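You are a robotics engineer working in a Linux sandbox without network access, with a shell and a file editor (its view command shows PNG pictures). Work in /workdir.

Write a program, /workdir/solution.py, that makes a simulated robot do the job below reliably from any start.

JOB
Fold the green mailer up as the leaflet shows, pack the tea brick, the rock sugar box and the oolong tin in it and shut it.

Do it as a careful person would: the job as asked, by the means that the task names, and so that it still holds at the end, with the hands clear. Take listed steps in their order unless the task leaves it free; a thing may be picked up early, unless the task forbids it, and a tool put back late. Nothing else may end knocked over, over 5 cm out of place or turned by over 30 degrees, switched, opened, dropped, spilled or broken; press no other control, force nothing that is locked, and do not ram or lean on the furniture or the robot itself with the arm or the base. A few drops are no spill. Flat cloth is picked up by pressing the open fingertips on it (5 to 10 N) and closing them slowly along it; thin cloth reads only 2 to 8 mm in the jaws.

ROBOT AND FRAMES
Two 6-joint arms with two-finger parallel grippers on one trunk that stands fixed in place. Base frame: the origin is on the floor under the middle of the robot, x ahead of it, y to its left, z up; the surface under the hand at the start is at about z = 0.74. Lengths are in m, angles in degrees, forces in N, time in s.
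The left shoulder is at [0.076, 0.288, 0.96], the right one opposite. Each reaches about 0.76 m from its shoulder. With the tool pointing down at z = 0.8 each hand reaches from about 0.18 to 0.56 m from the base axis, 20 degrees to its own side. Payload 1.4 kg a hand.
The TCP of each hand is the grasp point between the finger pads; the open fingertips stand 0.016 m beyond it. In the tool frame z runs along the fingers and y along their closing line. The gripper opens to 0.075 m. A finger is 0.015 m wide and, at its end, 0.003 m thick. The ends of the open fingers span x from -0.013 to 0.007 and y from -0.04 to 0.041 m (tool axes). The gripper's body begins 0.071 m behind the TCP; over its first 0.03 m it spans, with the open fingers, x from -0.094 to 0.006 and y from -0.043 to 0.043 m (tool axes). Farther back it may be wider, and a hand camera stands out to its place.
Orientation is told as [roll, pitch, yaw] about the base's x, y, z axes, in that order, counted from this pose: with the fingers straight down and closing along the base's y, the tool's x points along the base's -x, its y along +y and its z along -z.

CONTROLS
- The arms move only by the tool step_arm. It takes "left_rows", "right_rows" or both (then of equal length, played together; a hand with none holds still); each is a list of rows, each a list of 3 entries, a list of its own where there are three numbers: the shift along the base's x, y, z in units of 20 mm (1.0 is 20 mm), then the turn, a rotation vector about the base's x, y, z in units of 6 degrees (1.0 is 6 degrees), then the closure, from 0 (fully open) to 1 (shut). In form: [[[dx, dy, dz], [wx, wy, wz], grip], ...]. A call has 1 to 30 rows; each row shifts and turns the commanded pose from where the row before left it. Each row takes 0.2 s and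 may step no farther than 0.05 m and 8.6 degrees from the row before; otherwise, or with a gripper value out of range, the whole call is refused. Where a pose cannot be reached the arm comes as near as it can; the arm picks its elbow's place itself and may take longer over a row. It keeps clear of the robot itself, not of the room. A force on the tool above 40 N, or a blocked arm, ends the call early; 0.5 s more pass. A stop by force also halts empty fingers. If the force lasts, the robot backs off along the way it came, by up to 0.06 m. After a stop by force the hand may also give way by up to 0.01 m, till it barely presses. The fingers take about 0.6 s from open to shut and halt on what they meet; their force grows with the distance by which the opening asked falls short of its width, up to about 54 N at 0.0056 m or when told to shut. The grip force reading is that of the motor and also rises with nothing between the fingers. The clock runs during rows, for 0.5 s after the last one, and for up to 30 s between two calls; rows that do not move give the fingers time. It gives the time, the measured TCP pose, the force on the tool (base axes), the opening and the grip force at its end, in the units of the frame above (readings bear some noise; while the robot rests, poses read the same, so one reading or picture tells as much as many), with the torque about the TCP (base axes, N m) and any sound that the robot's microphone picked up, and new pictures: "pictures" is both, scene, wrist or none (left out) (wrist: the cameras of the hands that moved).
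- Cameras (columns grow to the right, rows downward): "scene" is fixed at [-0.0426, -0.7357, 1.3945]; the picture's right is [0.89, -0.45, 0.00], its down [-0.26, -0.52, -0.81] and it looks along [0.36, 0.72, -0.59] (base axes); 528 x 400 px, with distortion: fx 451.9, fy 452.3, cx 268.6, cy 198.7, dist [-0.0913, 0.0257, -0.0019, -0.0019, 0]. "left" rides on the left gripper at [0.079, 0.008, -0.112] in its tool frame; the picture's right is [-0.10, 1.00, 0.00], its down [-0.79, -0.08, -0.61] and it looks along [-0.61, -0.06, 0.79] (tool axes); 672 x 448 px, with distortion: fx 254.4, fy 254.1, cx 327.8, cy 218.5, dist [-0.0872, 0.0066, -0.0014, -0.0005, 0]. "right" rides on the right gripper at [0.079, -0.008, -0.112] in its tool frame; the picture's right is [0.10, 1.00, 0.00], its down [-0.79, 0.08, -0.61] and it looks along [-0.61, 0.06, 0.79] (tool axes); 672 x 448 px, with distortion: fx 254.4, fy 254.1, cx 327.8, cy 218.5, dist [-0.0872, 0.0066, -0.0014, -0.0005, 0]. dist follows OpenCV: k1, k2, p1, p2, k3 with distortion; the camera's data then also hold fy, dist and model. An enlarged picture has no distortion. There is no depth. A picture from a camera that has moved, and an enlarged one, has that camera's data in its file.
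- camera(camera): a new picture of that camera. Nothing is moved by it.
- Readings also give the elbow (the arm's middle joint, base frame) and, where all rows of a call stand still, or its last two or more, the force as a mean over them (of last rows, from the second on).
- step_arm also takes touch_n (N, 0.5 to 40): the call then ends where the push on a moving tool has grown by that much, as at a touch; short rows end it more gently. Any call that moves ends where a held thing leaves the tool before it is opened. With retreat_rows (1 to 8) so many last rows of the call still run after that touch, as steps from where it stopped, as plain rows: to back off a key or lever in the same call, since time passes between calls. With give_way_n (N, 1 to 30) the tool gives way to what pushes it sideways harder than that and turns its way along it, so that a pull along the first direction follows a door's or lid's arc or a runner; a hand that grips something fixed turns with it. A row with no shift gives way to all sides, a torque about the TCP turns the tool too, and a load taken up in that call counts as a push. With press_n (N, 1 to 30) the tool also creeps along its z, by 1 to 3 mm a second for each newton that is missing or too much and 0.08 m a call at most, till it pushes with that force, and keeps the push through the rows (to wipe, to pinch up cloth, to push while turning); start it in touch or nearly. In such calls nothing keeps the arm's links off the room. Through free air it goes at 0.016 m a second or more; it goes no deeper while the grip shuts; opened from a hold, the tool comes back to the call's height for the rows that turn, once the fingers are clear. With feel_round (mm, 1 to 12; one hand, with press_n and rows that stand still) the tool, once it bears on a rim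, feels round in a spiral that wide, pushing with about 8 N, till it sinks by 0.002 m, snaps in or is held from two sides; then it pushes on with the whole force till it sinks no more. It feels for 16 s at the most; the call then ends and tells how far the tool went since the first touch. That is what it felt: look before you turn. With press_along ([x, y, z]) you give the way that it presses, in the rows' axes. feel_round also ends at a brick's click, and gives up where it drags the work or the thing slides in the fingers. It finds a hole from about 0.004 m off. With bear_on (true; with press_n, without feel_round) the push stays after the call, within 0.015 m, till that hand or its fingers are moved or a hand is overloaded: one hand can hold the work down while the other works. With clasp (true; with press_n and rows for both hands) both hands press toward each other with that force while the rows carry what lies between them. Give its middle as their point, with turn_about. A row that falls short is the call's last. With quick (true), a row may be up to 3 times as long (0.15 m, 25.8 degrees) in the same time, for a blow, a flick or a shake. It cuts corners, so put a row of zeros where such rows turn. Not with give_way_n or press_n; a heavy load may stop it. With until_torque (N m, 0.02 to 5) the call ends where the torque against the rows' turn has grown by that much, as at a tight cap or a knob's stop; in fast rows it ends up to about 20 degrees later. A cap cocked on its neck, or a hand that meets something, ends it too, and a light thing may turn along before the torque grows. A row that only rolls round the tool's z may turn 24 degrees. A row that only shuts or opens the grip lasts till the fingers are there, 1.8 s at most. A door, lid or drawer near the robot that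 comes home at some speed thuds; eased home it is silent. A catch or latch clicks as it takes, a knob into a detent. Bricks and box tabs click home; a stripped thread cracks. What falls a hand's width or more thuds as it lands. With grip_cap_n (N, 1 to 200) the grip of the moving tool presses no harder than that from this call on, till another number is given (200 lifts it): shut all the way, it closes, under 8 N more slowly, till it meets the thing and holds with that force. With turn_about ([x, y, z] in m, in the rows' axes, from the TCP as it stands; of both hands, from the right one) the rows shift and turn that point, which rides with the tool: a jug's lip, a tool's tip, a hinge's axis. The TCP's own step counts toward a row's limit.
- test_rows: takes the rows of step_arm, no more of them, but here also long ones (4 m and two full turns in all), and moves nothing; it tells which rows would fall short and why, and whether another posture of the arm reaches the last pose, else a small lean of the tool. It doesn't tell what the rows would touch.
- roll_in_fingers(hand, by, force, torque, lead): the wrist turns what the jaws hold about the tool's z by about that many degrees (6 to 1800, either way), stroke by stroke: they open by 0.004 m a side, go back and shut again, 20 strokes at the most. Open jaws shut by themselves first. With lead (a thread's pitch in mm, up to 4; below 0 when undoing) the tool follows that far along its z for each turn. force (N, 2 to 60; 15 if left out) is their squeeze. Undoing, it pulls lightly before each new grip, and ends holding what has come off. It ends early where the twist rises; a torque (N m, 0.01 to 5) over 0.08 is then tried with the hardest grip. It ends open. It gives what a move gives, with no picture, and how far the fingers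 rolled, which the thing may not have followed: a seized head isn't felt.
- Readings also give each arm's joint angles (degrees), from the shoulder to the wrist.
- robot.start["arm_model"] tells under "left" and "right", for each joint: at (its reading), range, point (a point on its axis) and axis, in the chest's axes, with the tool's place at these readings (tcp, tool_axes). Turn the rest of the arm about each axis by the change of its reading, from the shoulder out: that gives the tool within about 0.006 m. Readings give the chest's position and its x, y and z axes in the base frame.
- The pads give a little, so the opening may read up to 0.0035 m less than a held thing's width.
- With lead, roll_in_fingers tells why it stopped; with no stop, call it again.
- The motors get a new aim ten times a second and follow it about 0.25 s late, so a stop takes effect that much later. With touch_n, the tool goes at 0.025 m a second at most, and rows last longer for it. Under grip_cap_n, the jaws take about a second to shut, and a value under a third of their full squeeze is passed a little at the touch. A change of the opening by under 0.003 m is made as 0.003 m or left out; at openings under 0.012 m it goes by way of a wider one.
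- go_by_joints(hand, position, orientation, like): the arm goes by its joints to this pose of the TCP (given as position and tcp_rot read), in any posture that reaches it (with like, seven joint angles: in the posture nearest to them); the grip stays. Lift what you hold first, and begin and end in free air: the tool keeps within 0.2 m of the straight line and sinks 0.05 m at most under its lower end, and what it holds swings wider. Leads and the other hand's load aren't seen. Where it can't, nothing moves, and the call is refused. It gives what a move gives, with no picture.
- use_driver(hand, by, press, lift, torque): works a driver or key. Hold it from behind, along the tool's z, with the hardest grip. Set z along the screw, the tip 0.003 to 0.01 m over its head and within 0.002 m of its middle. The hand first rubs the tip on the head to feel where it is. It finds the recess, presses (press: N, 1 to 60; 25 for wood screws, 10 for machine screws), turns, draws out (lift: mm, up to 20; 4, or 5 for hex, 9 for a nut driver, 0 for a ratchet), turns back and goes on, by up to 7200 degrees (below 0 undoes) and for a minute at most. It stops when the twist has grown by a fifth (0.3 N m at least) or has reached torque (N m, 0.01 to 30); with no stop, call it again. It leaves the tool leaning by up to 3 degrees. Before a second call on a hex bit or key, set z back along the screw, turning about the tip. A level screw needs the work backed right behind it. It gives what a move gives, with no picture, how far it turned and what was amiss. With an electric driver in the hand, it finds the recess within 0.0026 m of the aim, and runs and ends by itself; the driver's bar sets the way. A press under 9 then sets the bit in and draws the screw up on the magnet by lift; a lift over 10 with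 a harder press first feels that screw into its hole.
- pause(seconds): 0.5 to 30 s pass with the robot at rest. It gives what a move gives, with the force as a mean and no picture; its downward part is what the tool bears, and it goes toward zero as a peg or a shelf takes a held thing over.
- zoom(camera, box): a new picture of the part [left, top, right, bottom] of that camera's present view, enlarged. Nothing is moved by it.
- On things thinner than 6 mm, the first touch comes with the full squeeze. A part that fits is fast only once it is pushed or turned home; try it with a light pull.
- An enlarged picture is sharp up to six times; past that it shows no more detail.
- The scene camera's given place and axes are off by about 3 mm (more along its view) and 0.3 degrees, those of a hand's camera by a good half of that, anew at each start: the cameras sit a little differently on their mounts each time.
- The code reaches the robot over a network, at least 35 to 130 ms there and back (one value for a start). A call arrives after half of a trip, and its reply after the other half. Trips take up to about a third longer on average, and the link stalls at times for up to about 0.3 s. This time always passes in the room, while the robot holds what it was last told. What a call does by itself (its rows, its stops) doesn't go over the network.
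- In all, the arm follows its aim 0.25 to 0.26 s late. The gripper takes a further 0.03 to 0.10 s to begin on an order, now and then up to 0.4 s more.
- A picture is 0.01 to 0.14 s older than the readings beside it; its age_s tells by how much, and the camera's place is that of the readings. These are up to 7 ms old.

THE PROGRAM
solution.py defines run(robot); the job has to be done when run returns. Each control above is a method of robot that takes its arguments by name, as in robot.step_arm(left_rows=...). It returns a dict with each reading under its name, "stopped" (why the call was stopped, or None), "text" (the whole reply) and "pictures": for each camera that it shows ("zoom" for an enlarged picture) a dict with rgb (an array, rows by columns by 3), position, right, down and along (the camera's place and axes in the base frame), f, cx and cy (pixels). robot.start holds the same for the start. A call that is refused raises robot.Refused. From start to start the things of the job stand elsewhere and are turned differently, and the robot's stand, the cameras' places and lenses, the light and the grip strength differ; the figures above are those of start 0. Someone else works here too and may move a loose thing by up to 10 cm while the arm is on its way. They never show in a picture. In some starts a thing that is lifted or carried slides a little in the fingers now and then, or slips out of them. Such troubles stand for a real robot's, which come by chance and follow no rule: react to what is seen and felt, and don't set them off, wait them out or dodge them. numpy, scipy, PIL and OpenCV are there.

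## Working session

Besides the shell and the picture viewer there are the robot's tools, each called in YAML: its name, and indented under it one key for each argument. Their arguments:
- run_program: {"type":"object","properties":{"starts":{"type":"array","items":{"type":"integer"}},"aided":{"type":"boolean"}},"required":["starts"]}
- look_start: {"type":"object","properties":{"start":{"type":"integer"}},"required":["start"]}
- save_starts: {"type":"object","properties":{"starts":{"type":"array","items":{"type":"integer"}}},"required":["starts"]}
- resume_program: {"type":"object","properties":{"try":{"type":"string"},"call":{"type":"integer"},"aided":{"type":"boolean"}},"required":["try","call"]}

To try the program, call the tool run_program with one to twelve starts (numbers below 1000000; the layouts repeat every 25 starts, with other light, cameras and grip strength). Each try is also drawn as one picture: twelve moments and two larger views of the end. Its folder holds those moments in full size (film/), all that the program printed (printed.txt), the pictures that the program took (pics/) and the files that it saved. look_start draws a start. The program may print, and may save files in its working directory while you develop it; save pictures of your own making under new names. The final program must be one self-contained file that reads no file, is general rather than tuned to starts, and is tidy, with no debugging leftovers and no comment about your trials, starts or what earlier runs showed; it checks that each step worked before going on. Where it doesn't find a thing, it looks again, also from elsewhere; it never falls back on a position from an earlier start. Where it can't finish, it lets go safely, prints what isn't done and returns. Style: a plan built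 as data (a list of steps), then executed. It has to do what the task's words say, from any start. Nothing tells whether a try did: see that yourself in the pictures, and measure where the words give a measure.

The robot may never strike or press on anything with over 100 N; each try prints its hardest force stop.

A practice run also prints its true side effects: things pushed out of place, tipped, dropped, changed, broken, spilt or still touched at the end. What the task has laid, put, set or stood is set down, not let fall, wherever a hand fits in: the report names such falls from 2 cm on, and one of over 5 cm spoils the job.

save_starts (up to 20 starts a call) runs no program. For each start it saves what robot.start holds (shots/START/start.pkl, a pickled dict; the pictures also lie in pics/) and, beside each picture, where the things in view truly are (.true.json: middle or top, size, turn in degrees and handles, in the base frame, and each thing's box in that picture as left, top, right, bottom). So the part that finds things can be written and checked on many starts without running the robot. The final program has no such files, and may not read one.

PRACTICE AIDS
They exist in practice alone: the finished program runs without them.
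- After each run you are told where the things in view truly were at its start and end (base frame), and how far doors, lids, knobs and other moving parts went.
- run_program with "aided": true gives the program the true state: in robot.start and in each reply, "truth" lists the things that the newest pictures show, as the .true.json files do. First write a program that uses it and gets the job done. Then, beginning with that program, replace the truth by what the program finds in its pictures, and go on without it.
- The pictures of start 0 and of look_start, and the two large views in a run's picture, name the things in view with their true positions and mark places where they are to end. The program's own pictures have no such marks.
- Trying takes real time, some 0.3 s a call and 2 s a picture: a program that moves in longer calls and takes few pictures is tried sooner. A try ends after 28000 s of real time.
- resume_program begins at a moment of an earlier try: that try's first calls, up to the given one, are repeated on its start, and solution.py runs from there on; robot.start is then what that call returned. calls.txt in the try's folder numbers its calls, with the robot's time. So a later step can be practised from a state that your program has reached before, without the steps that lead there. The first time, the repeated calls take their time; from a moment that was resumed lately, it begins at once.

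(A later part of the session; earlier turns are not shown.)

View /workdir/view/a.png

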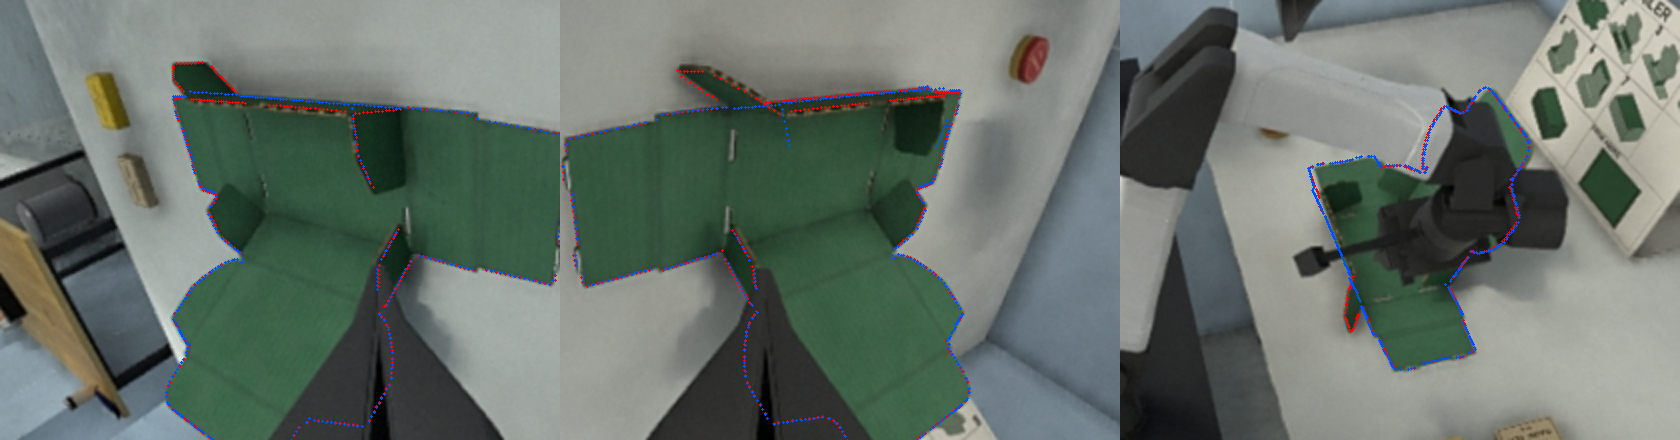

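```bash
cd /workdir && sed -n '/\[2\]/,$p' runs/068_start6/log.txt | cut -c1-150; echo; sed -n '/\[19\]/,$p' runs/068_start11/log.txt | cut -c1-170; echo;  sed -n '/\[17\]/,$p' runs/068_start9/log.txt | cut -c1-170; sed -n '/\[1\]/,/\[2\]/p' runs/068_start13/log.txt | cut -c1-150;  sed -n '/\[17\]/,/\[18\]/p' runs/068_start7/log.txt | cut -c1-150
```

```text
#77 [2] set aside what is in the way (1s) @411,3,-106 | T@406,-4,-107
#81 look s914 m0.05 d [4.7 6.2] 1.2 
#86 dragged to @383,40,-151 T@386,22,-144
#91 look s866 m0.04 d [4.4 5.9] 1.0 
#96 dragged to @408,-0,176 T@391,-4,-174
#101 look s871 m0.03 d [6.  4.4] 0.8 
#106 dragged to @406,-0,179 T@395,-5,-178
#111 look s874 m0.03 d [5.5 4.5] 0.5 
#111 [3] lay the blank straight (1s) @401,-1,-177 | T@395,-5,-178
arms [-1.2 -0.   1.1 -1.5  0.8  1.8] [ 1.1 -1.   1.4 -3.6  1.1 -0.7] misfit 2.48 16
#146 [4] gauge the arms at the work spot (3s) @399,1,-177 | T@395,-5,-178
#159 look s804 m0.07 d [7.7 5.9] 1.0 fr:5/8
  #162 left hand out of reach, approached as far as the arm can: row 7 (row 7: the arm would meet the robot's body; s
start the front crease: the arm stopped: row 7 (row 7: the arm would meet the robot's body; short by 0.01 m and 2.0 degrees)
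  #165 left hand out of reach, approached as far as the arm can: row 1 (row 1: the arm would meet the robot's body; s
#170 look s893 m0.06 d [2.4 6. ] 1.3 fr:3/8
  #171 left hand out of reach, approached as far as the arm can: row 18 (row 18: the arm would meet the robot's body;
start the front crease: the arm stopped: row 18 (row 18: the arm would meet the robot's body; short by 0.005 m and 1.0 degrees)
#179 look s856 m0.07 d [3.8 5.2] 0.4 fr:2/8
  #184 left hand out of reach, approached as far as the arm can: row 7 (row 7: the arm would meet the robot's body; s
start the front crease: the arm stopped: row 7 (row 7: the arm would meet the robot's body; short by 0.006 m and 1.0 degrees)
  #187 left hand out of reach, approached as far as the arm can: row 1 (row 1: the arm would meet the robot's body; s
#187 [5] start the front crease (2s) @373,56,-172 | T@369,51,-172 fr=8
FAILED at 5 start the front crease
END fr=8

#528 [19] pack the oolong tin (1s) @424,1,-90 | T@426,14,-88
   items  brick[48.   0.3 12. ]y-90t0 box[ 2.2  4.9 13. ]y-89t0 tin[-45.    1.6  13. ]y-35t0
  #537 stopped: stopped in row 21 (left hand): the arm was blocked (arm near the other arm); the commanded pose is no
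tuck the lid's wings in: the arm stopped: stopped in row 21 (left hand): the arm was blocked (arm near the other arm); the commanded pose is now the measured one
#546 look s664 m0.29 d [ -2.6 -10.3] -0.7 
  #553 stopped: stopped in row 21 (left hand): the arm was blocked (arm near the other arm); the commanded pose is no
tuck the lid's wings in: the arm stopped: stopped in row 21 (left hand): the arm was blocked (arm near the other arm); the commanded pose is now the measured one
  #557 right hand out of reach, approached as far as the arm can: row 5 (row 5: the arm would meet the other arm; sho
#562 look s699 m0.28 d [ -1.9 -10.9] -0.7 
  #569 stopped: stopped in row 21 (left hand): the arm was blocked (arm near the other arm); the commanded pose is no
tuck the lid's wings in: the arm stopped: stopped in row 21 (left hand): the arm was blocked (arm near the other arm); the commanded pose is now the measured one
  #573 right hand out of reach, approached as far as the arm can: row 3 (row 3: the arm would meet the other arm; sho
#573 [20] tuck the lid's wings in (12s) @404,16,-89 | T@400,31,-87 ba=90 li=2 LG=53 RG=53
FAILED at 20 tuck the lid's wings in
END fr=90 ba=90 li=2 LFE=90 LBE=90 LW=90 LT=93 LI=86 LG=53 RFE=90 RBE=90 RW=90 RT=92 RI=87 RG=53

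#426 [17] pack the tea brick (1s) @426,-7,-89 | T@423,-10,-89
   items  brick[54.  -0.9 12. ]y89t0
pack the rock sugar box: the rock sugar box doesn't stay in sight
#475 look s797 m0.28 d [2.3 3.7] 0.0 
pack the rock sugar box: the rock sugar box doesn't stay in sight
#519 look s802 m0.28 d [2.2 3.8] 0.0 
pack the rock sugar box: the rock sugar box doesn't stay in sight
#559 [18] pack the rock sugar box (4s) @425,-6,-89 | T@423,-10,-89
   items  brick[54.  -0.9 12. ]y89t0
FAILED at 18 pack the rock sugar box
END fr=89 ba=89 li=-1 LFE=90 LBE=90 LW=90 LT=94 LI=86 RFE=90 RBE=90 RW=90 RT=90 RI=89 RG=-1
#33 [1] gauge the arms (1s) @441,-64,-168 | T@446,-67,-168
#50 hover [-10.7   8.    0. ] -1.4 T@446,-67,-168
#55 hover [ 0.  -0.1  0. ] 0.2 T@446,-67,-168
  #57 right hand out of reach, approached as far as the arm can: row 3 (row 3: the arm would meet the robot's body; 
set aside what is in the way: the arm stopped: row 3 (row 3: the arm would meet the robot's body; short by 0.006 m and 0.0 degrees)
#65 look s819 m0.08 d [-5.2  2.1] 0.1 
#69 hover [-10.4   7.3   0. ] -1.1 T@446,-67,-168
#73 hover [-0.2  0.1  0. ] -0.3 T@446,-67,-168
  #76 right hand out of reach, approached as far as the arm can: row 3 (row 3: the arm would meet the robot's body; 
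set aside what is in the way: the arm stopped: row 3 (row 3: the arm would meet the robot's body; short by 0.008 m and 0.0 degrees)
#83 look s838 m0.07 d [-5.6  2.2] 0.2 
#86 hover [-10.4   7.7   0. ] -0.9 T@446,-67,-168
#88 hover [-0.2  0.   0. ] -0.2 T@446,-67,-168
#92 gripped 44.7 of 45 [-1.6 -1.6 -0.3] T@446,-67,-168
#101 down [-1.   0.4  0.3] T@446,-67,-168
#108 hover [-0.1 -1.7  0. ] -0.0 T@446,-67,-168
#114 gripped 52.3 of 53 [-1.5 -0.4 -1.8] T@446,-67,-168
#123 down [-3.9  0.1 -2.3] T@446,-67,-168
#126 [2] set aside what is in the way (2s) @440,-65,-168 | T@446,-67,-168
#487 [17] pack the tea brick (1s) @425,-3,-89 | T@440,-2,-89
   items  brick[48.1  5.2 12. ]y-90t0
#492 hover [-3.2 -0.8  0. ] -0.7 T@440,-2,-89
#498 gripped 0.0 of 42 [-2.   0.7 -3.8] T@440,-2,-89
pack the rock sugar box: the rock sugar box isn't in the jaws
#508 look s751 m0.29 d [-15.3   0.6] -0.1 
#515 hover [-0.1 -0.5  0. ] -1.0 T@440,-2,-89
#521 gripped 41.3 of 42 [-1.8 -1.  -3.3] T@440,-2,-89
#532 down [-1.  -1.9 -1.1] T@440,-2,-89
#537 seen [-4.  15.   2.7] T@440,-2,-89
#537 [18] pack the rock sugar box (1s) @425,-1,-89 | T@440,-2,-89
```

```bash
cd /workdir && cat src/e_things.py src/i_pack.py src/d_things.py
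```

```text
# ---------------------------------------------------------------- handling the items

ITEM_GRIP = 9
HOVER = pose([0, 0, 75])
REACH_LIMIT = np.array([645, 570])     # the leaflet and the wall stand beyond
# points of the table, and the yaw of the hand that looks at them
LOOKOUTS = [(x, y * side, yaw) for x, y, yaw in ((420, 370, 90), (420, 230, 90), (330, 380, 0), (540, 380, 0), (420, 490, 90),
                                                 (540, 110, 0), (300, 110, 0)) for side in (-1, 1)]
Hold = namedtuple("Hold", "merit hand width pick drop goal load")


def overlook(job, point, yaw=0):
    """A view of this point of the table from as nearly above as can be, from the hand on its side."""
    rig = job.rig
    hand = rig.left if point[1] > 40 else rig.right
    job.stand_back(rig.other(hand))
    for pitch, distance in product((8, 0, -15, -30, -45, -60), (320, 390)):
        tip = looking_at(np.array([*point[:2], TABLE]), tool(0, pitch, -yaw * hand.side), distance)
        inside = (hand.points(tip, FULL_OPEN)[:, :2] < REACH_LIMIT).all()
        if inside and hand.room(tip) > 6 and hand.margin(tip, FULL_OPEN, rig.obstacles) > 12:
            rig.travel(hand, tip, OPEN)
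            break
    return rig.view(hand)


def find_item(job, item):
    """Look for the item where it was last, then from ever farther places."""
    targets = LOOKOUTS + [(*job.mailer.pose[:2, 3], 0)]
    if item.name in job.last_places:
        last = job.last_places[item.name][:2, 3]
        targets = [(*last, 0)] + sorted(targets, key=lambda target: np.linalg.norm(target[:2] - last))
    job.put(item, None)
    for *point, yaw in targets:
        if item in job.notice(overlook(job, point, yaw), [other for other in ITEMS if other.name not in job.places]):
            return
    raise Trouble(f"the {item.name} isn't to be seen")


def holds(item):
    """Fingertip poses on the item, from the middle of its foot, each with the width between the jaws and a cost.

    The item may be set down on one edge, so that the hand leans away from a wall.
    """
    for yaw, lean in product((0, 90, 180, 270), (0, -15, -31, -42, 14)):
        width, axes = item.size[1 - yaw % 180 // 90], rz(yaw) @ tool(0, lean)
        tips = [(pose([0, 0, width / 2 * abs(sin(tilt))], turn(tilt * rz(yaw)[:, 0])), abs(tilt) / 3) for tilt in (0, -7, 7, -13, 13)]
        if width < FULL_OPEN - 8:
            yield pose(axes @ [3, 0, 7] + [0, 0, 12 + 4 * abs(sin(lean))], axes), tips, width, abs(lean + 8) / 12 + width / 4


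def choose_hold(job, item, goals):
    """The best way for one hand to take the item from its place to one of the goals, the earlier the better."""
    things, place, best = job.things(without=item), job.places[item.name], Hold(-np.inf, *[None] * 6)
    things = things[things[:, 2] > TABLE + 2 * CARD]
    at_place, *at_goals = [things[np.linalg.norm(things - where[:3, 3], axis=1) < 260] for where in [place] + goals]

    def ease(hand, tip, opening, near):
        room = min(hand.room(tip), hand.room(HOVER @ tip))
        if room < 5:
            return -np.inf
        beyond = (hand.points(tip)[:, :2] - np.maximum(REACH_LIMIT, tip[:2, 3] + 45)).max()
        free = min(8 - beyond / 2, *(hand.margin(pose([0, 0, z]) @ tip, opening, near) for z in (0, 40)))
        return min(room - 20, 0) / 3 + 2 * min(free - 8, 0) if free > -2 else -np.inf

    for hand, (hold, tilts, width, cost) in product(job.rig.hands, holds(item)):
        picks = [place @ pose(R=rz(yaw)) @ hold for yaw in range(0, 360, max(item.symmetry, 30))]
        picks = [(ease(hand, pick, min(width + 22, FULL_OPEN), at_place), pick) for pick in picks if pick[1, 3] * hand.side > -120]
        pick_ease, pick = max(picks, key=lambda choice: choice[0], default=(-np.inf, None))
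        for (k, goal), (tilt, tilt_cost) in product(enumerate(goals), tilts):
            value = pick_ease - cost - tilt_cost - k / 2
            if value > best.merit and goal[1, 3] * hand.side > -90:
                value += ease(hand, goal @ tilt @ hold, width + 6, at_goals[k])
                if value > best.merit:
                    best = Hold(value, hand, width, pick, goal @ tilt @ hold, goal, apply(inverse(hold), body(item)))
    return best if best.hand else None


def hover_over(job, item, goals):
    """Bring a hand over the item, and aim anew till its camera shows the item where it was expected."""
    rig = job.rig
    for _ in range(5):
        if item.name not in job.places:
            find_item(job, item)
        hold, expected = choose_hold(job, item, goals), job.places[item.name]
        if not hold:
            return None
        job.stand_back(rig.other(hold.hand))
        rig.travel(hold.hand, HOVER @ hold.pick, OPEN)
        rig.settle(hold.hand)
        if item not in job.notice(rig.view(hold.hand), [item]):
            job.put(item, None)
            continue
        seen = job.places[item.name]
        twist = wrap(heading(seen[:, 0]) - heading(expected[:, 0]), item.symmetry) * (item.symmetry == 180)
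        shift = (seen - expected)[:3, 3]
        tell('hover %s %.1f' % (shift, twist))
        if np.linalg.norm(shift) < 9 and abs(twist) < 8:
            return hold._replace(pick=pose(shift) @ about(expected[:3, 3], rz(twist)) @ hold.pick)
    raise Trouble(f"the {item.name} doesn't stay in sight")


def pick_up(job, item, hold):
    rig, hand = job.rig, hold.hand
    rig.move({hand: Way(pose([0, 0, 24]) @ hold.pick, grip=closure(hold.width + 22))}, pace=25, rest=1)
    rig.settle(hand)
    rig.move({hand: hold.pick}, pace=8, rest=1)
    if (hand.tip - hand.aim)[2, 3] < 6:
        rig.set_grip(hand, SHUT, ITEM_GRIP)
    job.put(item, None)
    tell('gripped %.1f of %.0f %s' % (hand.opening, hold.width, (hand.tip - hand.aim)[:3, 3]))
    if not -6 < hand.opening - hold.width < 5:
        release(job, hold)
        raise Trouble(f"the {item.name} isn't in the jaws")


def release(job, hold):
    rig, hand = job.rig, hold.hand
    rig.move({hand: [hand.aim, Way(hand.aim, grip=closure(max(hand.opening, hold.width) + 6))]}, rest=3, may_stop=True)
    rig.move({hand: HOVER @ hand.aim}, pace=20, may_stop=True)


def lower(job, hand, tip):
    """Take the load down till something bears it."""
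    job.rig.settle(hand)
    job.rig.move({hand: pose([0, 0, 24]) @ tip}, pace=15, rest=1)
    job.rig.settle(hand)
    job.rig.move({hand: [tip, Way(tip, (0, 0, -3))]}, pace=7, rest=2)
    tell('down %s' % (hand.tip - hand.aim)[:3, 3])
    if (hand.tip - hand.aim)[2, 3] < -7:
        raise Trouble("nothing bears the load")


def carry(job, item, hold, slide=(0, 0, 0)):
    """Take the item low over the table to its goal, and slide it on from there."""
    rig, hand = job.rig, hold.hand

    def above(tip):
        return pose([0, 0, 78 if is_within(job.mailer, tip[:3, 3]) else 30]) @ tip

    pick_up(job, item, hold)
    try:
        rig.move({hand: above(hold.pick)}, pace=12)
        beside = pose([-25, hand.side * (HALF_LENGTH + 85) + (job.mailer.pose - hold.drop)[1, 3], 30]) @ hold.drop
        if is_within(job.mailer, hold.goal[:3, 3]) and (hold.pick - beside)[1, 3] * hand.side > 40:
            rig.travel(hand, beside, load=hold.load)
        rig.travel(hand, above(hold.drop), load=hold.load)
        lower(job, hand, hold.drop)
        rig.move({hand: [hold.drop, pose(slide) @ hold.drop]}, pace=4, rest=1)
    except Trouble:
        if abs(rig.refresh(hand).opening - hold.width) < 6:
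            rig.travel(hand, above(hold.pick), load=hold.load)
            lower(job, hand, hold.pick)
            release(job, hold)
        raise
    release(job, hold)
    job.put(item, pose(slide) @ hold.goal)


# ---------------------------------------------------------------- making room

def is_in_the_way(job, point):
    """Whether a thing there would meet the blank on its way to the work spot, or the hands at their work."""
    shift = WORK_SPOT - apply(job.mailer.pose, BLANK_MIDDLE)
    card = job.mailer.cloud()
    swept = min(np.linalg.norm(card + share * shift - point, axis=1).min() for share in np.linspace(0, 1, 6))
    return swept < 60 or np.linalg.norm(point - WORK_SPOT - [10, 0, 0]) < 335


def park(job, item):
    """Set the item down out of the way, on its side of the table, lying as it will in the box if that can be."""
    here = job.places[item.name][:3, 3]
    others = [place[:3, 3] for name, place in job.places.items() if name != item.name]
    points = [np.array([x, y * np.sign(here[1]), TABLE]) for x in (390, 425, 460, 495, 530, 565) for y in (375, 410, 445)]
    points = [point for point in points if not is_in_the_way(job, point * [1, 0.95, 1])
              and all(np.linalg.norm(point - other) > 92 for other in others)]
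    points.sort(key=lambda point: abs(point[1]) + abs(point[0] - 400) / 3)
    hold = hover_over(job, item, [pose(point, rz(yaw)) for yaw in (0, 45, 135, 90) for point in points[:3]])
    if not hold:
        raise Trouble(f"the {item.name} can't be set aside")
    carry(job, item, hold)


def make_room(job, attempt):
    job.notice(job.rig.view())
    for item in ITEMS:
        if item.name not in job.places:
            find_item(job, item)
    for item in sorted(ITEMS, key=lambda item: -abs(job.places[item.name][1, 3])):
        if is_in_the_way(job, job.places[item.name][:3, 3]):
            park(job, item)

# ---------------------------------------------------------------- packing

LID_ROOM = np.array([15, 9])    # what the wings and the flap need along the walls


def pack(job, attempt, item, along, slide):
    """Lay the item in its place in the row, and see that it leaves room for the lid's wings and flap."""
    for moves in range(4):
        level = job.mailer.level()
        hold = hover_over(job, item, [level @ pose([along, across, CARD], rz(90)) for across in (0, 6)])
        if hold:
            carry(job, item, hold, slide * level[:3, 0])
            find_item(job, item)
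        elif not is_within(job.mailer, job.places[item.name][:3, 3]):
            park(job, item)
        place = job.places[item.name]
        in_row = abs(apply(inverse(level), place[:3, 3])[0] - along - slide) < 9
        tell('seen %s' % apply(inverse(level), place[:3, 3]))
        if is_within(job.mailer, apply(place, body(item)), LID_ROOM) and (in_row or moves):
            return
    raise Trouble(f"the {item.name} doesn't lie well in the box")


# ---------------------------------------------------------------- finding the things to pack

# size; by how much red exceeds blue in it; its hue (yellow 0, red 1); the height where that colour begins;
# the turn after which it looks the same
Item = namedtuple("Item", "name size warm hue shown symmetry")
BRICK = Item("tea brick", (70, 45, 18), (0.14, 0.55), (0.3, 0.62), 0, 180)
SUGAR = Item("rock sugar box", (66, 42, 20), (0.33, 3), (0.04, 0.32), 0, 180)
TIN = Item("oolong tin", (53, 53, 21), (0.12, 3), (0.64, 2), 11, 15)
ITEMS = (BRICK, SUGAR, TIN)
Spot = namedtuple("Spot", "place support")


def body(item, bottom=0):
    """Points round the item's top and bottom, from the middle of its foot."""
    length, width, height = item.size
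    turns = np.arange(0, 360, 15)
    rim = np.stack([cos(turns), sin(turns)], 1)
    if item.symmetry == 180:
        rim /= abs(rim).max(1)[:, None]
    return np.array([(x * length / 2, y * width / 2, z) for x, y in rim for z in (bottom, height)])


def coloured(item, view):
    """The parts of the picture that have the item's colour, with the bare table taken for white."""
    grid = np.mgrid[340:640:12, -480:480:12, TABLE:TABLE + 1].reshape(3, -1, 1).transpose(2, 1, 0)
    table = view.read(view.rgb, view.pixels(grid))[0]
    table = table[~np.isnan(table[:, 0])]
    if len(table) < 20:
        return np.zeros(view.blind.shape, np.uint8)
    white = np.median(table[table.min(1) >= np.percentile(table.min(1), 70)], axis=0)
    rgb = view.rgb * white.mean() / (white + 1e-3)
    warm, red = ((rgb[..., 0] - rgb[..., k]) / (rgb.mean(2) + 12) for k in (2, 1))
    mask = (item.warm[0] < warm) & (warm < item.warm[1]) & (item.hue[0] * warm < red) & (red < item.hue[1] * warm)
    size = int(np.clip(3 * view.picture["f"] / (view.pose[2, 3] - TABLE), 1, 4)) * 2 + 1
    mask = cv2.morphologyEx(mask.astype(np.uint8), cv2.MORPH_CLOSE, np.ones((3, 3), np.uint8))
    return cv2.morphologyEx(mask, cv2.MORPH_OPEN, cv2.getStructuringElement(cv2.MORPH_ELLIPSE, (size, size)))


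def spot_item(item, view, mailer):
    """Fit the outline of the item, lying flat, to the patches of its colour. Gives the best Spot, or None."""
    spots, corners, eye = [], body(item, item.shown), view.pose[:3, 3]

    def lying(x):
        floor = TABLE + CARD * is_within(mailer, [x[0], x[1], TABLE])
        return pose([x[0], x[1], floor], rz(x[2]))

    def outline(x):
        local = apply(inverse(view.pose) @ lying(x), corners)
        return cv2.convexHull((view.picture["f"] * local[:, :2] / local[:, 2:].clip(1)).astype(np.float32))[:, 0]

    def beyond(x, points):
        """How far the points lie outside the outline, which blur may swell a little."""
        hull = outline(x).astype(float)
        sides = np.roll(hull, -1, 0) - hull
        normals = sides[:, ::-1] * [1, -1] / (np.linalg.norm(sides, axis=1)[:, None] + 1e-9)
        outside = (points @ normals.T - (hull * normals).sum(1))[:, np.linalg.norm(sides, axis=1) > 0.5].max(1)
        return outside + 0.5 - 2.5 * np.tanh(x[3] - 10)

    for contour in cv2.findContours(coloured(item, view), cv2.RETR_EXTERNAL, cv2.CHAIN_APPROX_NONE)[0]:
        points = view.undistorted(contour[:, 0])
        ray = view.pose[:3, :3] @ [*points.mean(0), view.picture["f"]]
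        x, y, _ = eye + ray * (TABLE + 0.7 * item.size[2] - eye[2]) / min(ray[2], -1)
        if len(points) < 24 or not (150 < x < 760 and abs(y) < 700):
            continue
        share = cv2.contourArea(points.astype(np.float32)) / cv2.contourArea(outline([x, y, 0]))
        points = points[view.read(view.blind, contour.transpose(1, 0, 2))[0] == 0][::2]
        if not 0.35 < share < 1.7 or len(points) < 10:
            continue
        fit = min((least_squares(beyond, [x, y, yaw, 10], args=(points,), loss="cauchy", diff_step=1e-4, max_nfev=15)
                   for yaw in np.arange(100, 100 + item.symmetry, 45)), key=lambda fit: fit.cost)
        hull, matched = outline(fit.x), points[abs(fit.fun) < 1.2 + 0.006 * len(points)]
        if 2 * len(matched) > 0.5 * cv2.arcLength(hull, True) and len(matched) > 0.6 * len(points):
            spots.append(Spot(lying(fit.x), len(matched)))
    return max(spots, key=lambda spot: spot.support, default=None)


def is_within(mailer, points, rim=0):
    """Whether all these points are over the mailer's base, this far from its creases."""
    return bool((abs(apply(inverse(mailer.level()), points)[..., :2]) < np.array([HALF_LENGTH, HALF_WIDTH]) - rim).all())
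```

```bash
cd /workdir && cat src/j_close.py; for s in 3 4 7 8 13 14; do echo == $s; sed -n '/\[19\]/,$p' runs/068_start$s/log.txt | grep -v items | cut -c1-140; done
```

```text
# ---------------------------------------------------------------- shutting the lid

WINGS = [f"{side} wing" for side in HANDS]
LID_HINGE, FLAP_HINGE = 116.6, 231.6
SHUT_LID = 79
WINGS_IN = 40      # the lid's angle at which the side walls keep the wings in
LID_FREE = {"lid": (40, 92), "flap": (0, 100)}


def wing_grip(mailer, side):
    return corner_grip(mailer, side, "wing", (113, LID_HINGE + 82), 38)


def tuck_wings(job, attempt):
    """Turn both wings in, and tip the lid forward by them till they stand between the side walls."""
    rig, mailer = job.rig, job.mailer
    if mailer["lid"] > 50:
        return job.believe(mailer.folded(dict.fromkeys(WINGS, 88)))

    def gripped(hand, wing, lid):
        trial = mailer.folded({f"{hand.name} wing": wing, "lid": lid})
        return Way(wing_grip(trial, hand.name), (0, 0, -min(4.5, 175 / (82 * sin(max(lid, 0)) + 25))))

    for hand in rig.hands:
        rig.travel(hand, wing_grip(mailer, hand.name) @ pose([0, 0, -55]), closure(32))
    rig.settle(*rig.hands)
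    rig.move({hand: wing_grip(mailer, hand.name) for hand in rig.hands}, pace=15)
    rig.move({hand: hand.way._replace(grip=SHUT) for hand in rig.hands}, rest=3, grip_cap_n=1.5 * CARD_GRIP)
    if not all(has_card(hand) for hand in rig.hands):
        raise Trouble("a wing isn't in the jaws")
    rig.move({hand: [gripped(hand, wing, mailer["lid"]) for wing in np.linspace(mailer[f"{hand.name} wing"], 98, 20)]
              for hand in rig.hands}, rest=2)
    tell('turned')
    rig.move({hand: [gripped(hand, np.interp(lid, [20, 36], [98, 95]), lid) for lid in span(mailer["lid"], WINGS_IN, 3)]
              for hand in rig.hands}, rest=2)
    tell('carried %s %s' % tuple((hand.tip - hand.aim)[:3, 3] for hand in rig.hands))
    job.believe(mailer.folded({"lid": WINGS_IN, **dict.fromkeys(WINGS, 92)}))
    hand, helper, axes = rig.right, rig.left, job.mailer.frame("lid")[:3, :3]

    def leave_wing(hand):
        rig.move({hand: Way(hand.aim, grip=closure(20))}, rest=1)
        clear = pose(axes @ [0, 32, 14]) @ hand.aim
        rig.move({hand: [clear, pose([0, 75 * hand.side, 0]) @ clear]}, pace=15)

    def carried(lid):
        return Way(flap_grip(job.mailer.folded({"lid": lid})), (0, 0, -2.5))

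    def pressed(lid):
        return on_lid(job, helper, lid, 75, np.interp(lid, [56, 62], [0, 1]) * np.array([-1.5 * cos(lid), 0, -5]))

    rig.move({helper: Way(helper.aim, (0, 0, -4))})
    leave_wing(hand)
    tell('one left')
    rig.travel(hand, carried(WINGS_IN).tip @ pose([0, 0, -50]), closure(36))
    rig.settle(hand)
    rig.move({hand: carried(WINGS_IN).tip}, pace=15)
    rig.set_grip(hand, SHUT, CARD_GRIP)
    if not has_card(hand):
        raise Trouble("the flap isn't in the jaws")
    rig.move({hand: carried(WINGS_IN)})
    leave_wing(helper)
    tell('both left %s' % (hand.tip - hand.aim)[:3, 3])
    job.stand_back(helper)
    rig.move({hand: [carried(lid) for lid in span(WINGS_IN, 59, 4)]}, pace=12, rest=2)
    tell('61 %s' % (hand.tip - hand.aim)[:3, 3])
    job.believe(job.mailer.folded({"lid": 59}))
    rig.travel(helper, pressed(48).tip, SHUT)
    rig.move({helper: [pressed(56), pressed(61)]}, pace=8, rest=1)
    rig.move({hand: Way(hand.aim, grip=closure(30))}, rest=1)
    rig.move({hand: hand.aim @ pose([0, 0, -50])}, pace=15)
    tell('flap left')
    job.stand_back(hand)
    rig.move({helper: [pressed(lid) for lid in span(61, 89, 5)]}, pace=12, rest=2)
    tell('lid down')
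    rig.move({helper: [helper.aim] + [on_lid(job, helper, lid, 75) for lid in span(80, 30, 10)]}, pace=12, rest=2)
    tell('lid free')
    job.believe(job.mailer.folded({"lid": 60, **dict.fromkeys(WINGS, 88)}))
    job.stand_back()
    job.look({"lid": (10, 90)}, shift=10)
    if job.mailer["lid"] < 50:
        raise Trouble("the wings aren't between the side walls")


def flap_grip(mailer):
    """Jaws over the straight flap's right corner."""
    frame = mailer.frame("flap")
    along, down = -frame[:3, 0], -frame[:3, 1]
    return pose(apply(frame, [52, FLAP_HINGE + 26, CARD / 2]), np.array([along, np.cross(down, along), down]).T @ ry(48))


def lid_point(mailer, hand, lid, out, aside):
    return apply(mailer.folded({"lid": lid}).frame("lid"), [-hand.side * aside, LID_HINGE + out, -2 * cos(lid)])


def on_lid(job, hand, lid, out, push=(0, 0, 0), aside=25, roll=25, pitch=6):
    """Shut fingertips on the lid's top, this far out from its hinge."""
    crease = Crease(job, f"{hand.name} wall")
    return crease.way(crease.local(lid_point(job.mailer, hand, lid, out, aside)), roll, pitch, 90, push=push)


FLAP_ASIDE, FLAP_EDGE = 26, 284.3


def bend_flap(job, attempt):
    """Hold the lid down and fold its flap over the front wall."""
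    rig, crease = job.rig, Crease(job, "right wall")
    hand, helper, start, rest = crease.hand, crease.helper, job.mailer["lid"], job.mailer["flap"]
    peak = 68 + 8 * attempt

    def pushed(flap, share=1, lid=None):
        frame = job.mailer.folded({"lid": lid or np.interp(flap, [30, 50, 72], [88, 86, 82]), "flap": flap}).frame("flap")
        point = apply(frame, [FLAP_ASIDE, FLAP_HINGE + 40, -2.5 * sin(flap)])
        force = share * (crease_moment(flap, rest) + max(0, 3 * (flap - 40))) / 40 * frame[:3, 2]
        return crease.way(crease.local(point), 15, np.interp(flap, [0, 70], [-10, -30]), 90, push=force @ crease.axes)

    def held(lid, weight, brace=0):
        return on_lid(job, helper, lid, 35, (-brace, 0, -weight))

    rig.travel(helper, held(start - 25, 0).tip, SHUT)
    rig.move({helper: [held(start, 0), held(88, 14)]}, pace=8, rest=1)
    tell('held')
    rig.travel(hand, pushed(rest - 10, lid=start).tip, SHUT)
    ways = [pushed(flap) for flap in span(rest - 10, peak, 6)]
    rig.move({hand: ways, helper: [held(88, 14, 0.5 * way.push[0]) for way in ways]}, pace=8, rest=2)
    tell('peak %s' % (hand.tip - hand.aim)[:3, 3])
    rig.move({hand: [pushed(flap, 0.3) for flap in span(peak, 0, 10)] + [pushed(0, lid=55)], helper: held(88, 14)}, pace=12)
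    rig.move({helper: [held(88, 0), held(50, 0), pose([0, 0, 30]) @ held(50, 0).tip]}, pace=10)
    job.believe(job.mailer.folded({"lid": 68, "flap": 30}))
    job.stand_back()
    job.look({"lid": (45, 90), "flap": (0, 60)}, shift=8)
    if job.mailer["flap"] < 12:
        raise Trouble("the flap stays straight")


def is_shut(mailer):
    return mailer["lid"] > SHUT_LID and mailer["flap"] > SHUT_LID


def tuck_flap(job, attempt):
    """Push the flap's edge in over the front wall, and shut the lid with the fingertips as a shoehorn."""
    rig, crease, behind, mailer = job.rig, Crease(job, "right wall"), Crease(job, "left wall"), job.mailer
    hand, helper, rest = crease.hand, crease.helper, mailer["flap"]
    hinge = apply(mailer.frame("lid"), [FLAP_ASIDE, LID_HINGE, 0])
    if is_shut(mailer):
        return

    def edge(lid, flap):
        return apply(mailer.folded({"lid": lid, "flap": flap}).frame("flap"), [FLAP_ASIDE, FLAP_EDGE, 0])

    def horn(point, force=0, press=0):
        """The push points at the lid's hinge, so it folds the flap and leaves the lid."""
        along = (hinge - point) / np.linalg.norm(hinge - point)
        return crease.way(crease.local(point) - [2.5, 0, 9], 25, -14, 90, push=force * along @ crease.axes - [0, 0, press])

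    def backstop(force=0, off=(0, 0, 0)):
        return behind.way(behind.local(apply(mailer.level(), [FLAP_ASIDE, 64, 53])) + off, 55, 9, 90, push=(-force, 0, 0))

    def pressed(lid, force=0):
        return on_lid(job, helper, lid, 58, (-0.3 * force * cos(lid), 0, -force), 55, 33, 10)

    def short():
        return crease.local(hand.aim[:3, 3]) - crease.local(hand.tip[:3, 3])

    flaps = span(rest, 116, 5)
    edges = [edge(np.interp(flap, [rest, 90, 116], [mailer["lid"], 53, 52]), flap) for flap in flaps]
    forces = [crease_moment(flap, rest) / np.interp(flap, [0, 30, 60, 90, 116], [5, 19, 33, 47, 68]) for flap in flaps]
    rig.travel(helper, backstop(off=(12, 0, 8)).tip, SHUT)
    rig.travel(hand, pose([-22, 0, 0]) @ horn(edges[0]).tip, SHUT)
    rig.settle(hand, helper)
    rig.move({hand: horn(edges[0]), helper: backstop()}, pace=8)
    rig.move({hand: list(map(horn, edges, forces, np.interp(flaps, [80, 110], [-1.5, 0]))), helper: [backstop(force) for force in forces]}, pace=8, rest=2)
    force = forces[-1]
    for _ in range(4):
        tell('push %.1f %s' % (force, short()))
        if short()[0] < 2:
            break
        force += min(0.3 * short()[0] + 0.5, 3)
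        rig.move({hand: horn(edges[-1], force), helper: backstop(force)}, rest=2)
    inside = np.array([*edges[-1][:2], TABLE + 62])
    rig.move({hand: horn(inside, force, 3)}, pace=4, rest=2)
    tell('hook %s' % short())
    rig.move({hand: horn(inside, 0, 1), helper: [backstop(), backstop(off=(12, 0, 8))]}, pace=4, rest=1)
    tell('relaxed %s' % short())
    job.believe(mailer.folded({"lid": 55, "flap": 110}))
    if short()[0] > 16 or short()[2] < -6:
        raise Trouble("the fingertips aren't inside the front wall")
    rig.travel(helper, pressed(35).tip)
    rig.move({helper: [pressed(54), pressed(62, 8), pressed(72, 10)]}, pace=6, rest=2)
    tell('pressed %s %s' % (short(), (helper.tip - helper.aim)[:3, 3]))
    rig.move({hand: [hand.aim, hand.aim @ pose([0, 0, -14]), pose([-50, 0, 30]) @ hand.aim]}, pace=6)
    tell('out')
    rig.move({helper: pressed(90, 16)}, pace=6, rest=2)
    tell('shut %s' % (helper.tip - helper.aim)[:3, 3])
    let_up(rig, helper)
    job.believe(mailer.folded({"lid": 90, "flap": 90}))
    job.stand_back()
    job.look(LID_FREE, shift=10)
    if not is_shut(job.mailer):
        raise Trouble("the lid doesn't stay shut")


def press_lid(job, attempt):
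    """Press the lid home along its front edge."""
    rig = job.rig
    for hand in rig.hands:
        spot = on_lid(job, hand, 90, 100, aside=45, roll=15, pitch=-5)
        rig.travel(hand, pose([0, 0, 28]) @ spot.tip, SHUT)
        rig.move({hand: [spot, Way(spot.tip, (0, 0, -10))]}, pace=6, rest=2)
        tell('home %s' % (hand.tip - hand.aim)[:3, 3])
        let_up(rig, hand)
        job.stand_back(hand)
    job.look(LID_FREE, shift=6)
    if not is_shut(job.mailer):
        raise Trouble("the lid doesn't stay shut")


== 3
#490 [19] pack the oolong tin (1s) @420,-4,-90 | T@416,4,-89
#499 turned T@415,5,-90 li=-2 LG=98 RG=96
#500 carried [-0.3  1.7 -2.7] [-1.3  1.5 -2.6] T@416,4,-89 li=38 LG=93 RG=93
#503 one left T@416,4,-89 RG=86
#513 both left [ 0.3  0.  -1.6] T@416,4,-89 ba=91 LG=86
#516 61 [-0.5 -0.4 -0.9] T@415,4,-89 li=57 fl=2 LG=88 RG=88
#520 flap left T@415,4,-89 li=60 fl=-1
#523 lid down T@415,4,-89 li=88
#524 lid free T@415,4,-89 li=63
#529 look s537 m0.22 d [ 4.4 -6.5] -0.4 
#529 [20] tuck the lid's wings in (1s) @419,-2,-89 | T@415,4,-89
#532 held T@415,4,-89 li=88
#534 peak [-7.9 -2.6 -4.2] T@415,4,-89 fr=91 li=87 fl=42
#542 look s482 m0.21 d [ 5.9 -5.7] -0.4 
#542 [21] bend the flap (1s) @421,-2,-89 | T@415,4,-89 li=69 fl=18
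#549 push 4.2 [-4.1 -0.8 -1.6] T@417,4,-87 li=51 fl=112
#550 hook [-6.6 -0.2 -1.3] T@417,4,-86 li=59 fl=118
#551 relaxed [ 0.6 -1.5  0.5] T@418,4,-86 fr=90 li=60 fl=111
#553 pressed [ 2.5 -1.1  0.8] [ 2.3  2.4 -1.7] T@418,4,-86 fr=88 li=77 fl=105
#554 out T@416,3,-86 li=81 fl=96
#555 shut [-0.8  5.9  0.6] T@415,6,-86 fr=89 li=91 fl=89 LG=89 RG=89
#561 look s546 m0.25 d [ 5.  -8.3] -0.5 li:86/91
#561 [22] tuck the flap in (1s) @420,-2,-87 | T@415,6,-86
#564 home [-3.2  1.6 -2.2] T@415,6,-86
#570 home [-4.3 -3.2 -4.8] T@415,6,-86
#576 look s574 m0.23 d [ 5.7 -8.8] -0.6 li:86/91
#576 [23] press the lid home (1s) @421,-3,-87 | T@415,6,-86
END fr=89 ba=91 li=91 fl=89 LFE=90 LBE=90 LW=90 LT=93 LI=86 LG=89 RFE=90 RBE=90 RW=90 RT=92 RI=88 RG=89
== 4
#499 [19] pack the oolong tin (1s) @426,10,-90 | T@430,-4,-92
#507 turned T@429,-4,-91 li=-2 LG=95 RG=98
#508 carried [-1.9  3.4 -1.2] [-2.1 -0.8 -1. ] T@431,-4,-92 li=40 LG=92 RG=95
#511 one left T@431,-4,-92 RG=86
#520 both left [ 1.3 -2.2 -2. ] T@432,-4,-91 ba=91 LG=87
#523 61 [ 0.3 -2.7 -0.7] T@432,-5,-91 li=59 fl=1 LG=88 RG=88
#528 flap left T@432,-5,-91 li=63 fl=-1
#531 lid down T@432,-5,-91 li=88
#532 lid free T@432,-5,-91 li=63
#537 look s579 m0.21 d [-4.  12.4] 1.8 
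#537 [20] tuck the lid's wings in (1s) @428,7,-89 | T@432,-5,-91
#540 held T@432,-5,-91 li=88
#542 peak [ 1.5 -8.5  1.6] T@438,-4,-88 fr=91 li=87 fl=46
  #544 left hand out of reach, approached as far as the arm can: row 3 (row 3: the arm would meet the other arm; shor
bend the flap: the arm stopped: row 3 (row 3: the arm would meet the other arm; short by 0.005 m and 1.0 degrees)
#554 look s500 m0.20 d [-2.5 12.3] 2.0 
#556 held T@437,-4,-88 li=88 fl=19
#558 peak [ 1.7 -7.6  1.6] T@445,-3,-83 li=86 fl=49
#566 look s498 m0.23 d [-2.6 11.1] 1.9 
#566 [21] bend the flap (2s) @441,8,-81 | T@444,-3,-83 li=69 fl=22
#574 push 4.2 [-13.9  -4.6 -11.9] T@438,-1,-84 li=44 fl=132
#575 hook [-9.1 -0.3 -2.9] T@438,-3,-82 li=46 fl=127
#576 relaxed [4.2 1.5 2.6] T@442,-3,-80 fr=90 li=48 fl=110
#578 pressed [5.  2.  3.2] [6.4 3.6 3. ] T@443,-3,-80 fr=89 li=65 fl=112
#579 out T@441,-1,-79 li=86 fl=93
#580 shut [ 0.9  6.3 -2.3] T@441,-1,-79 li=91 fl=88 LG=89 RG=89
#587 look s531 m0.28 d [-4.3 13.2] 2.0 li:86/91 fl:102/89
#587 [22] tuck the flap in (1s) @437,12,-77 | T@441,-1,-79
#589 home [-3.   0.8 -3.9] T@441,-1,-79
#594 home [-0.9 -1.8 -1.5] T@441,-1,-79
#600 look s533 m0.28 d [-4.2 13.3] 2.0 li:86/91 fl:102/89
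#600 [23] press the lid home (1s) @437,12,-77 | T@441,-1,-79
END fr=89 ba=91 li=91 fl=89 LFE=90 LBE=90 LW=90 LT=93 LI=86 LG=89 RFE=90 RBE=90 RW=90 RT=92 RI=87 RG=89
== 7
#564 [19] pack the oolong tin (1s) @425,-1,-89 | T@439,-2,-89
#573 turned T@437,-2,-90 li=-2 LG=97 RG=96
#574 carried [-3.1  2.1 -5.9] [-1.2 -0.4 -4.3] T@439,-1,-87 li=40 LG=92 RG=94
#577 one left T@439,-1,-87 RG=86
#587 both left [ 0.4 -1.6 -4.2] T@439,-1,-88 ba=91 LG=87
#590 61 [ 0.5 -1.8 -2.6] T@441,-2,-88 li=58 LG=88 RG=88
#594 flap left T@440,-2,-88 li=62
#597 lid down T@440,-2,-88 li=88
#598 lid free T@440,-2,-88 li=63
#603 look s680 m0.20 d [-12.8   0.5] -0.4 
#603 [20] tuck the lid's wings in (1s) @427,-2,-88 | T@440,-2,-88
#606 held T@440,-2,-88 li=88
#609 peak [-5.9 -5.  -1.2] T@440,-2,-88 fr=91 li=87 fl=46
#618 look s595 m0.22 d [-11.6   0.9] -0.4 
#618 [21] bend the flap (1s) @428,-1,-88 | T@440,-2,-88 li=70 fl=20
#626 push 4.2 [-5.6 -0.9 -4. ] T@439,0,-87 li=50 fl=120
#627 hook [-0.5  3.1  1.3] T@440,-2,-85 li=61 fl=116
#628 relaxed [3.5 1.8 2.5] T@440,-2,-85 fr=90 fl=112
#630 pressed [5.6 2.4 3. ] [ 5.1  4.5 -0.5] T@440,-2,-85 fr=88 li=72 fl=107
#631 out T@439,-2,-85 fr=89 li=81 fl=96
#632 shut [ 2.4  6.2 -1.2] T@439,-2,-85 li=91 fl=88 LG=89 RG=89
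#638 look s625 m0.30 d [-12.3  -2.6] 0.3 li:86/91
#638 [22] tuck the flap in (1s) @427,-5,-85 | T@439,-2,-85
#640 home [ 0.1  1.7 -2.9] T@439,-2,-85
#645 home [-4.7 -3.1 -4.4] T@439,-2,-85
#651 look s620 m0.32 d [-12.4  -2.8] 0.4 li:86/91
#651 [23] press the lid home (1s) @427,-5,-85 | T@439,-2,-85
END fr=89 ba=91 li=91 fl=88 LFE=90 LBE=90 LW=90 LT=94 LI=86 LG=89 RFE=90 RBE=90 RW=90 RT=92 RI=87 RG=89
== 8
#504 [19] pack the oolong tin (1s) @426,8,-90 | T@421,14,-89
#512 turned T@419,16,-90 ba=90 li=-2 LG=98 RG=97
#513 carried [-2.1  1.9 -6.3] [-2.3 -0.6 -0.7] T@419,16,-89 li=39 LG=93 RG=94
#516 one left T@419,16,-88 RG=86
#525 both left [-0.7  0.4 -2.3] T@420,15,-88 ba=91 LG=86
#528 61 [-0.6 -0.5 -0.7] T@419,15,-88 li=57 fl=2 LG=88 RG=88
#533 flap left T@419,15,-88 li=60 fl=-1
#536 lid down T@419,15,-88 li=88
#537 lid free T@419,15,-88 li=63
#542 look s570 m0.23 d [ 5.2 -6.6] -0.2 
#542 [20] tuck the lid's wings in (1s) @424,8,-88 | T@419,15,-88
#545 held T@419,15,-88 li=88
#547 peak [-4.8 -1.3 -1.3] T@419,15,-88 fr=91 li=87 fl=46
#555 look s516 m0.20 d [ 6.6 -5.2] -0.0 
#555 [21] bend the flap (1s) @426,10,-88 | T@419,15,-88 li=69 fl=20
#563 push 4.2 [-12.2   0.   -5.7] T@418,15,-87 li=48 fl=126
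#564 hook [-2.3  4.1  1.3] T@420,13,-85 li=61 fl=116
#565 relaxed [2.  3.2 3.3] T@420,13,-85 fr=90 li=62 fl=113
#567 pressed [3.5 3.3 3.6] [6.5 3.3 4.9] T@420,13,-85 fr=88 li=69 fl=110
#568 out T@418,14,-85 fr=89 li=91 fl=89 LG=89 RG=89
#569 shut [2.3 5.7 2.1] T@418,14,-85
#575 look s518 m0.29 d [ 5.9 -7.2] -0.3 li:86/91
#575 [22] tuck the flap in (1s) @424,7,-85 | T@418,14,-85
#577 home [ 0.6  1.5 -1.4] T@418,14,-85
#582 home [-1.4 -3.8 -3.2] T@418,14,-85
#588 look s519 m0.30 d [ 5.8 -7.3] -0.3 li:86/91
#588 [23] press the lid home (1s) @424,7,-85 | T@418,14,-85
END fr=89 ba=91 li=91 fl=88 LFE=90 LBE=90 LW=90 LT=94 LI=86 LG=89 RFE=90 RBE=90 RW=90 RT=92 RI=87 RG=89
== 13
#552 [19] pack the oolong tin (1s) @426,7,-90 | T@435,4,-90
#561 turned T@431,4,-90 li=-2 LG=95 RG=98
#562 carried [-2.4  2.1 -3.6] [-0.6 -2.  -1.7] T@433,4,-90 li=39 LG=93 RG=93
#565 one left T@433,4,-90 RG=86
#572 both left [0.7 1.3 0.3] T@434,4,-90 ba=91 LG=86
#575 61 [0.7 2.1 3.7] T@434,4,-89 li=56 fl=1 LG=88 RG=88
#580 flap left T@434,4,-89 li=62 fl=-1
#583 lid down T@434,4,-89 li=88
#584 lid free T@434,4,-89 li=63
#589 look s522 m0.27 d [-7.3  3.2] -0.6 LFE:90/-70
#589 [20] tuck the lid's wings in (1s) @427,7,-90 | T@434,4,-89
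#592 held T@434,4,-89 li=88
#594 peak [-6.1 -2.7 -0.2] T@434,4,-89 fr=91 li=87 fl=45 LFE=-72
#602 look s457 m0.26 d [-5.5  3.6] -0.6 LFE:90/-72
#602 [21] bend the flap (1s) @429,8,-90 | T@434,4,-89 li=69 fl=20
#610 push 4.2 [-6.8 -3.2 -5.1] T@435,6,-90 li=51 fl=119
#611 hook [ 0.3 -0.8 -1.1] T@435,5,-89 li=62 fl=113
#612 relaxed [ 2.  -2.5 -1.1] T@435,5,-89 LFE=-71
#614 pressed [ 4.6 -2.3 -0.3] [ 4.   4.5 -2.4] T@435,5,-89 fr=87 li=74 fl=105 LFE=-66
#615 out T@435,4,-88 fr=86 li=79 fl=96 LFE=-65
#616 shut [ 1.6  5.6 -2.6] T@434,4,-88 li=91 fl=88 LG=89 RG=89
#622 look s518 m0.29 d [-5.2  2.6] 0.0 li:86/91 LFE:90/-65
#622 [22] tuck the flap in (1s) @429,7,-88 | T@434,4,-88
#625 home [-4.   2.8 -4.7] T@434,4,-88
#631 home [-4.  -1.9 -1.7] T@434,4,-88
#637 look s521 m0.28 d [-4.7  2.7] -0.2 li:86/91 LFE:90/-65
#637 [23] press the lid home (1s) @429,7,-88 | T@434,4,-88
END fr=86 ba=91 li=91 fl=88 LFE=-65 LBE=90 LW=90 LT=94 LI=86 LG=89 RFE=90 RBE=90 RW=90 RT=92 RI=87 RG=89
== 14
#542 [19] pack the oolong tin (1s) @425,2,-90 | T@437,-3,-91
#551 turned T@433,-3,-91 li=-2 LG=93 RG=98
#552 carried [-2.3  4.4 -5.1] [-2.4 -0.6 -2.8] T@434,0,-91 li=39 LG=90 RG=93
#555 one left T@433,0,-92 RG=86
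#564 both left [-0.2  0.6 -2.9] T@434,0,-91 ba=91 LG=86
#567 61 [ 0.6 -0.1  1.3] T@433,0,-91 li=55 fl=2 LG=88 RG=88
#572 flap left T@433,0,-91 li=60 fl=-1
#575 lid down T@433,0,-91 li=88
#576 lid free T@433,0,-91 li=64
#581 look s611 m0.19 d [-10.9   5.5] 1.0 
#581 [20] tuck the lid's wings in (1s) @422,5,-90 | T@433,0,-91
#584 held T@433,0,-91 li=88
#586 peak [-4.4 -3.4 -1.1] T@433,0,-91 li=87 fl=45
#594 look s550 m0.17 d [-9.2  5.1] 1.1 
#594 [21] bend the flap (1s) @424,5,-90 | T@433,0,-91 li=70 fl=20
#602 push 4.2 [-12.9  -4.7  -9.8] T@428,3,-92 li=44 fl=129
#603 hook [-9.7 -1.  -3.5] T@427,2,-91 li=47 fl=126
#604 relaxed [4.9 2.2 3. ] T@431,1,-90 fl=109
#606 pressed [6.4 2.8 3.4] [5.5 1.5 2.8] T@431,1,-89 fr=88 li=66
#607 out T@430,4,-88 li=83 fl=96
#608 shut [-0.5  4.9 -2.2] T@430,4,-88 li=91 fl=89 LG=89 RG=89
#614 look s651 m0.21 d [-10.2   3.7] 1.6 li:87/91
#614 [22] tuck the flap in (1s) @420,8,-86 | T@430,4,-88
#617 home [-5.1 -0.1 -3.4] T@430,4,-88
#623 home [-4.3 -3.6 -3.7] T@430,4,-88
#629 look s655 m0.21 d [-9.9  3.3] 1.5 li:86/91
#629 [23] press the lid home (1s) @420,7,-87 | T@430,4,-88
END fr=89 ba=91 li=91 fl=89 LFE=90 LBE=90 LW=90 LT=94 LI=86 LG=89 RFE=90 RBE=90 RW=90 RT=92 RI=87 RG=89
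```

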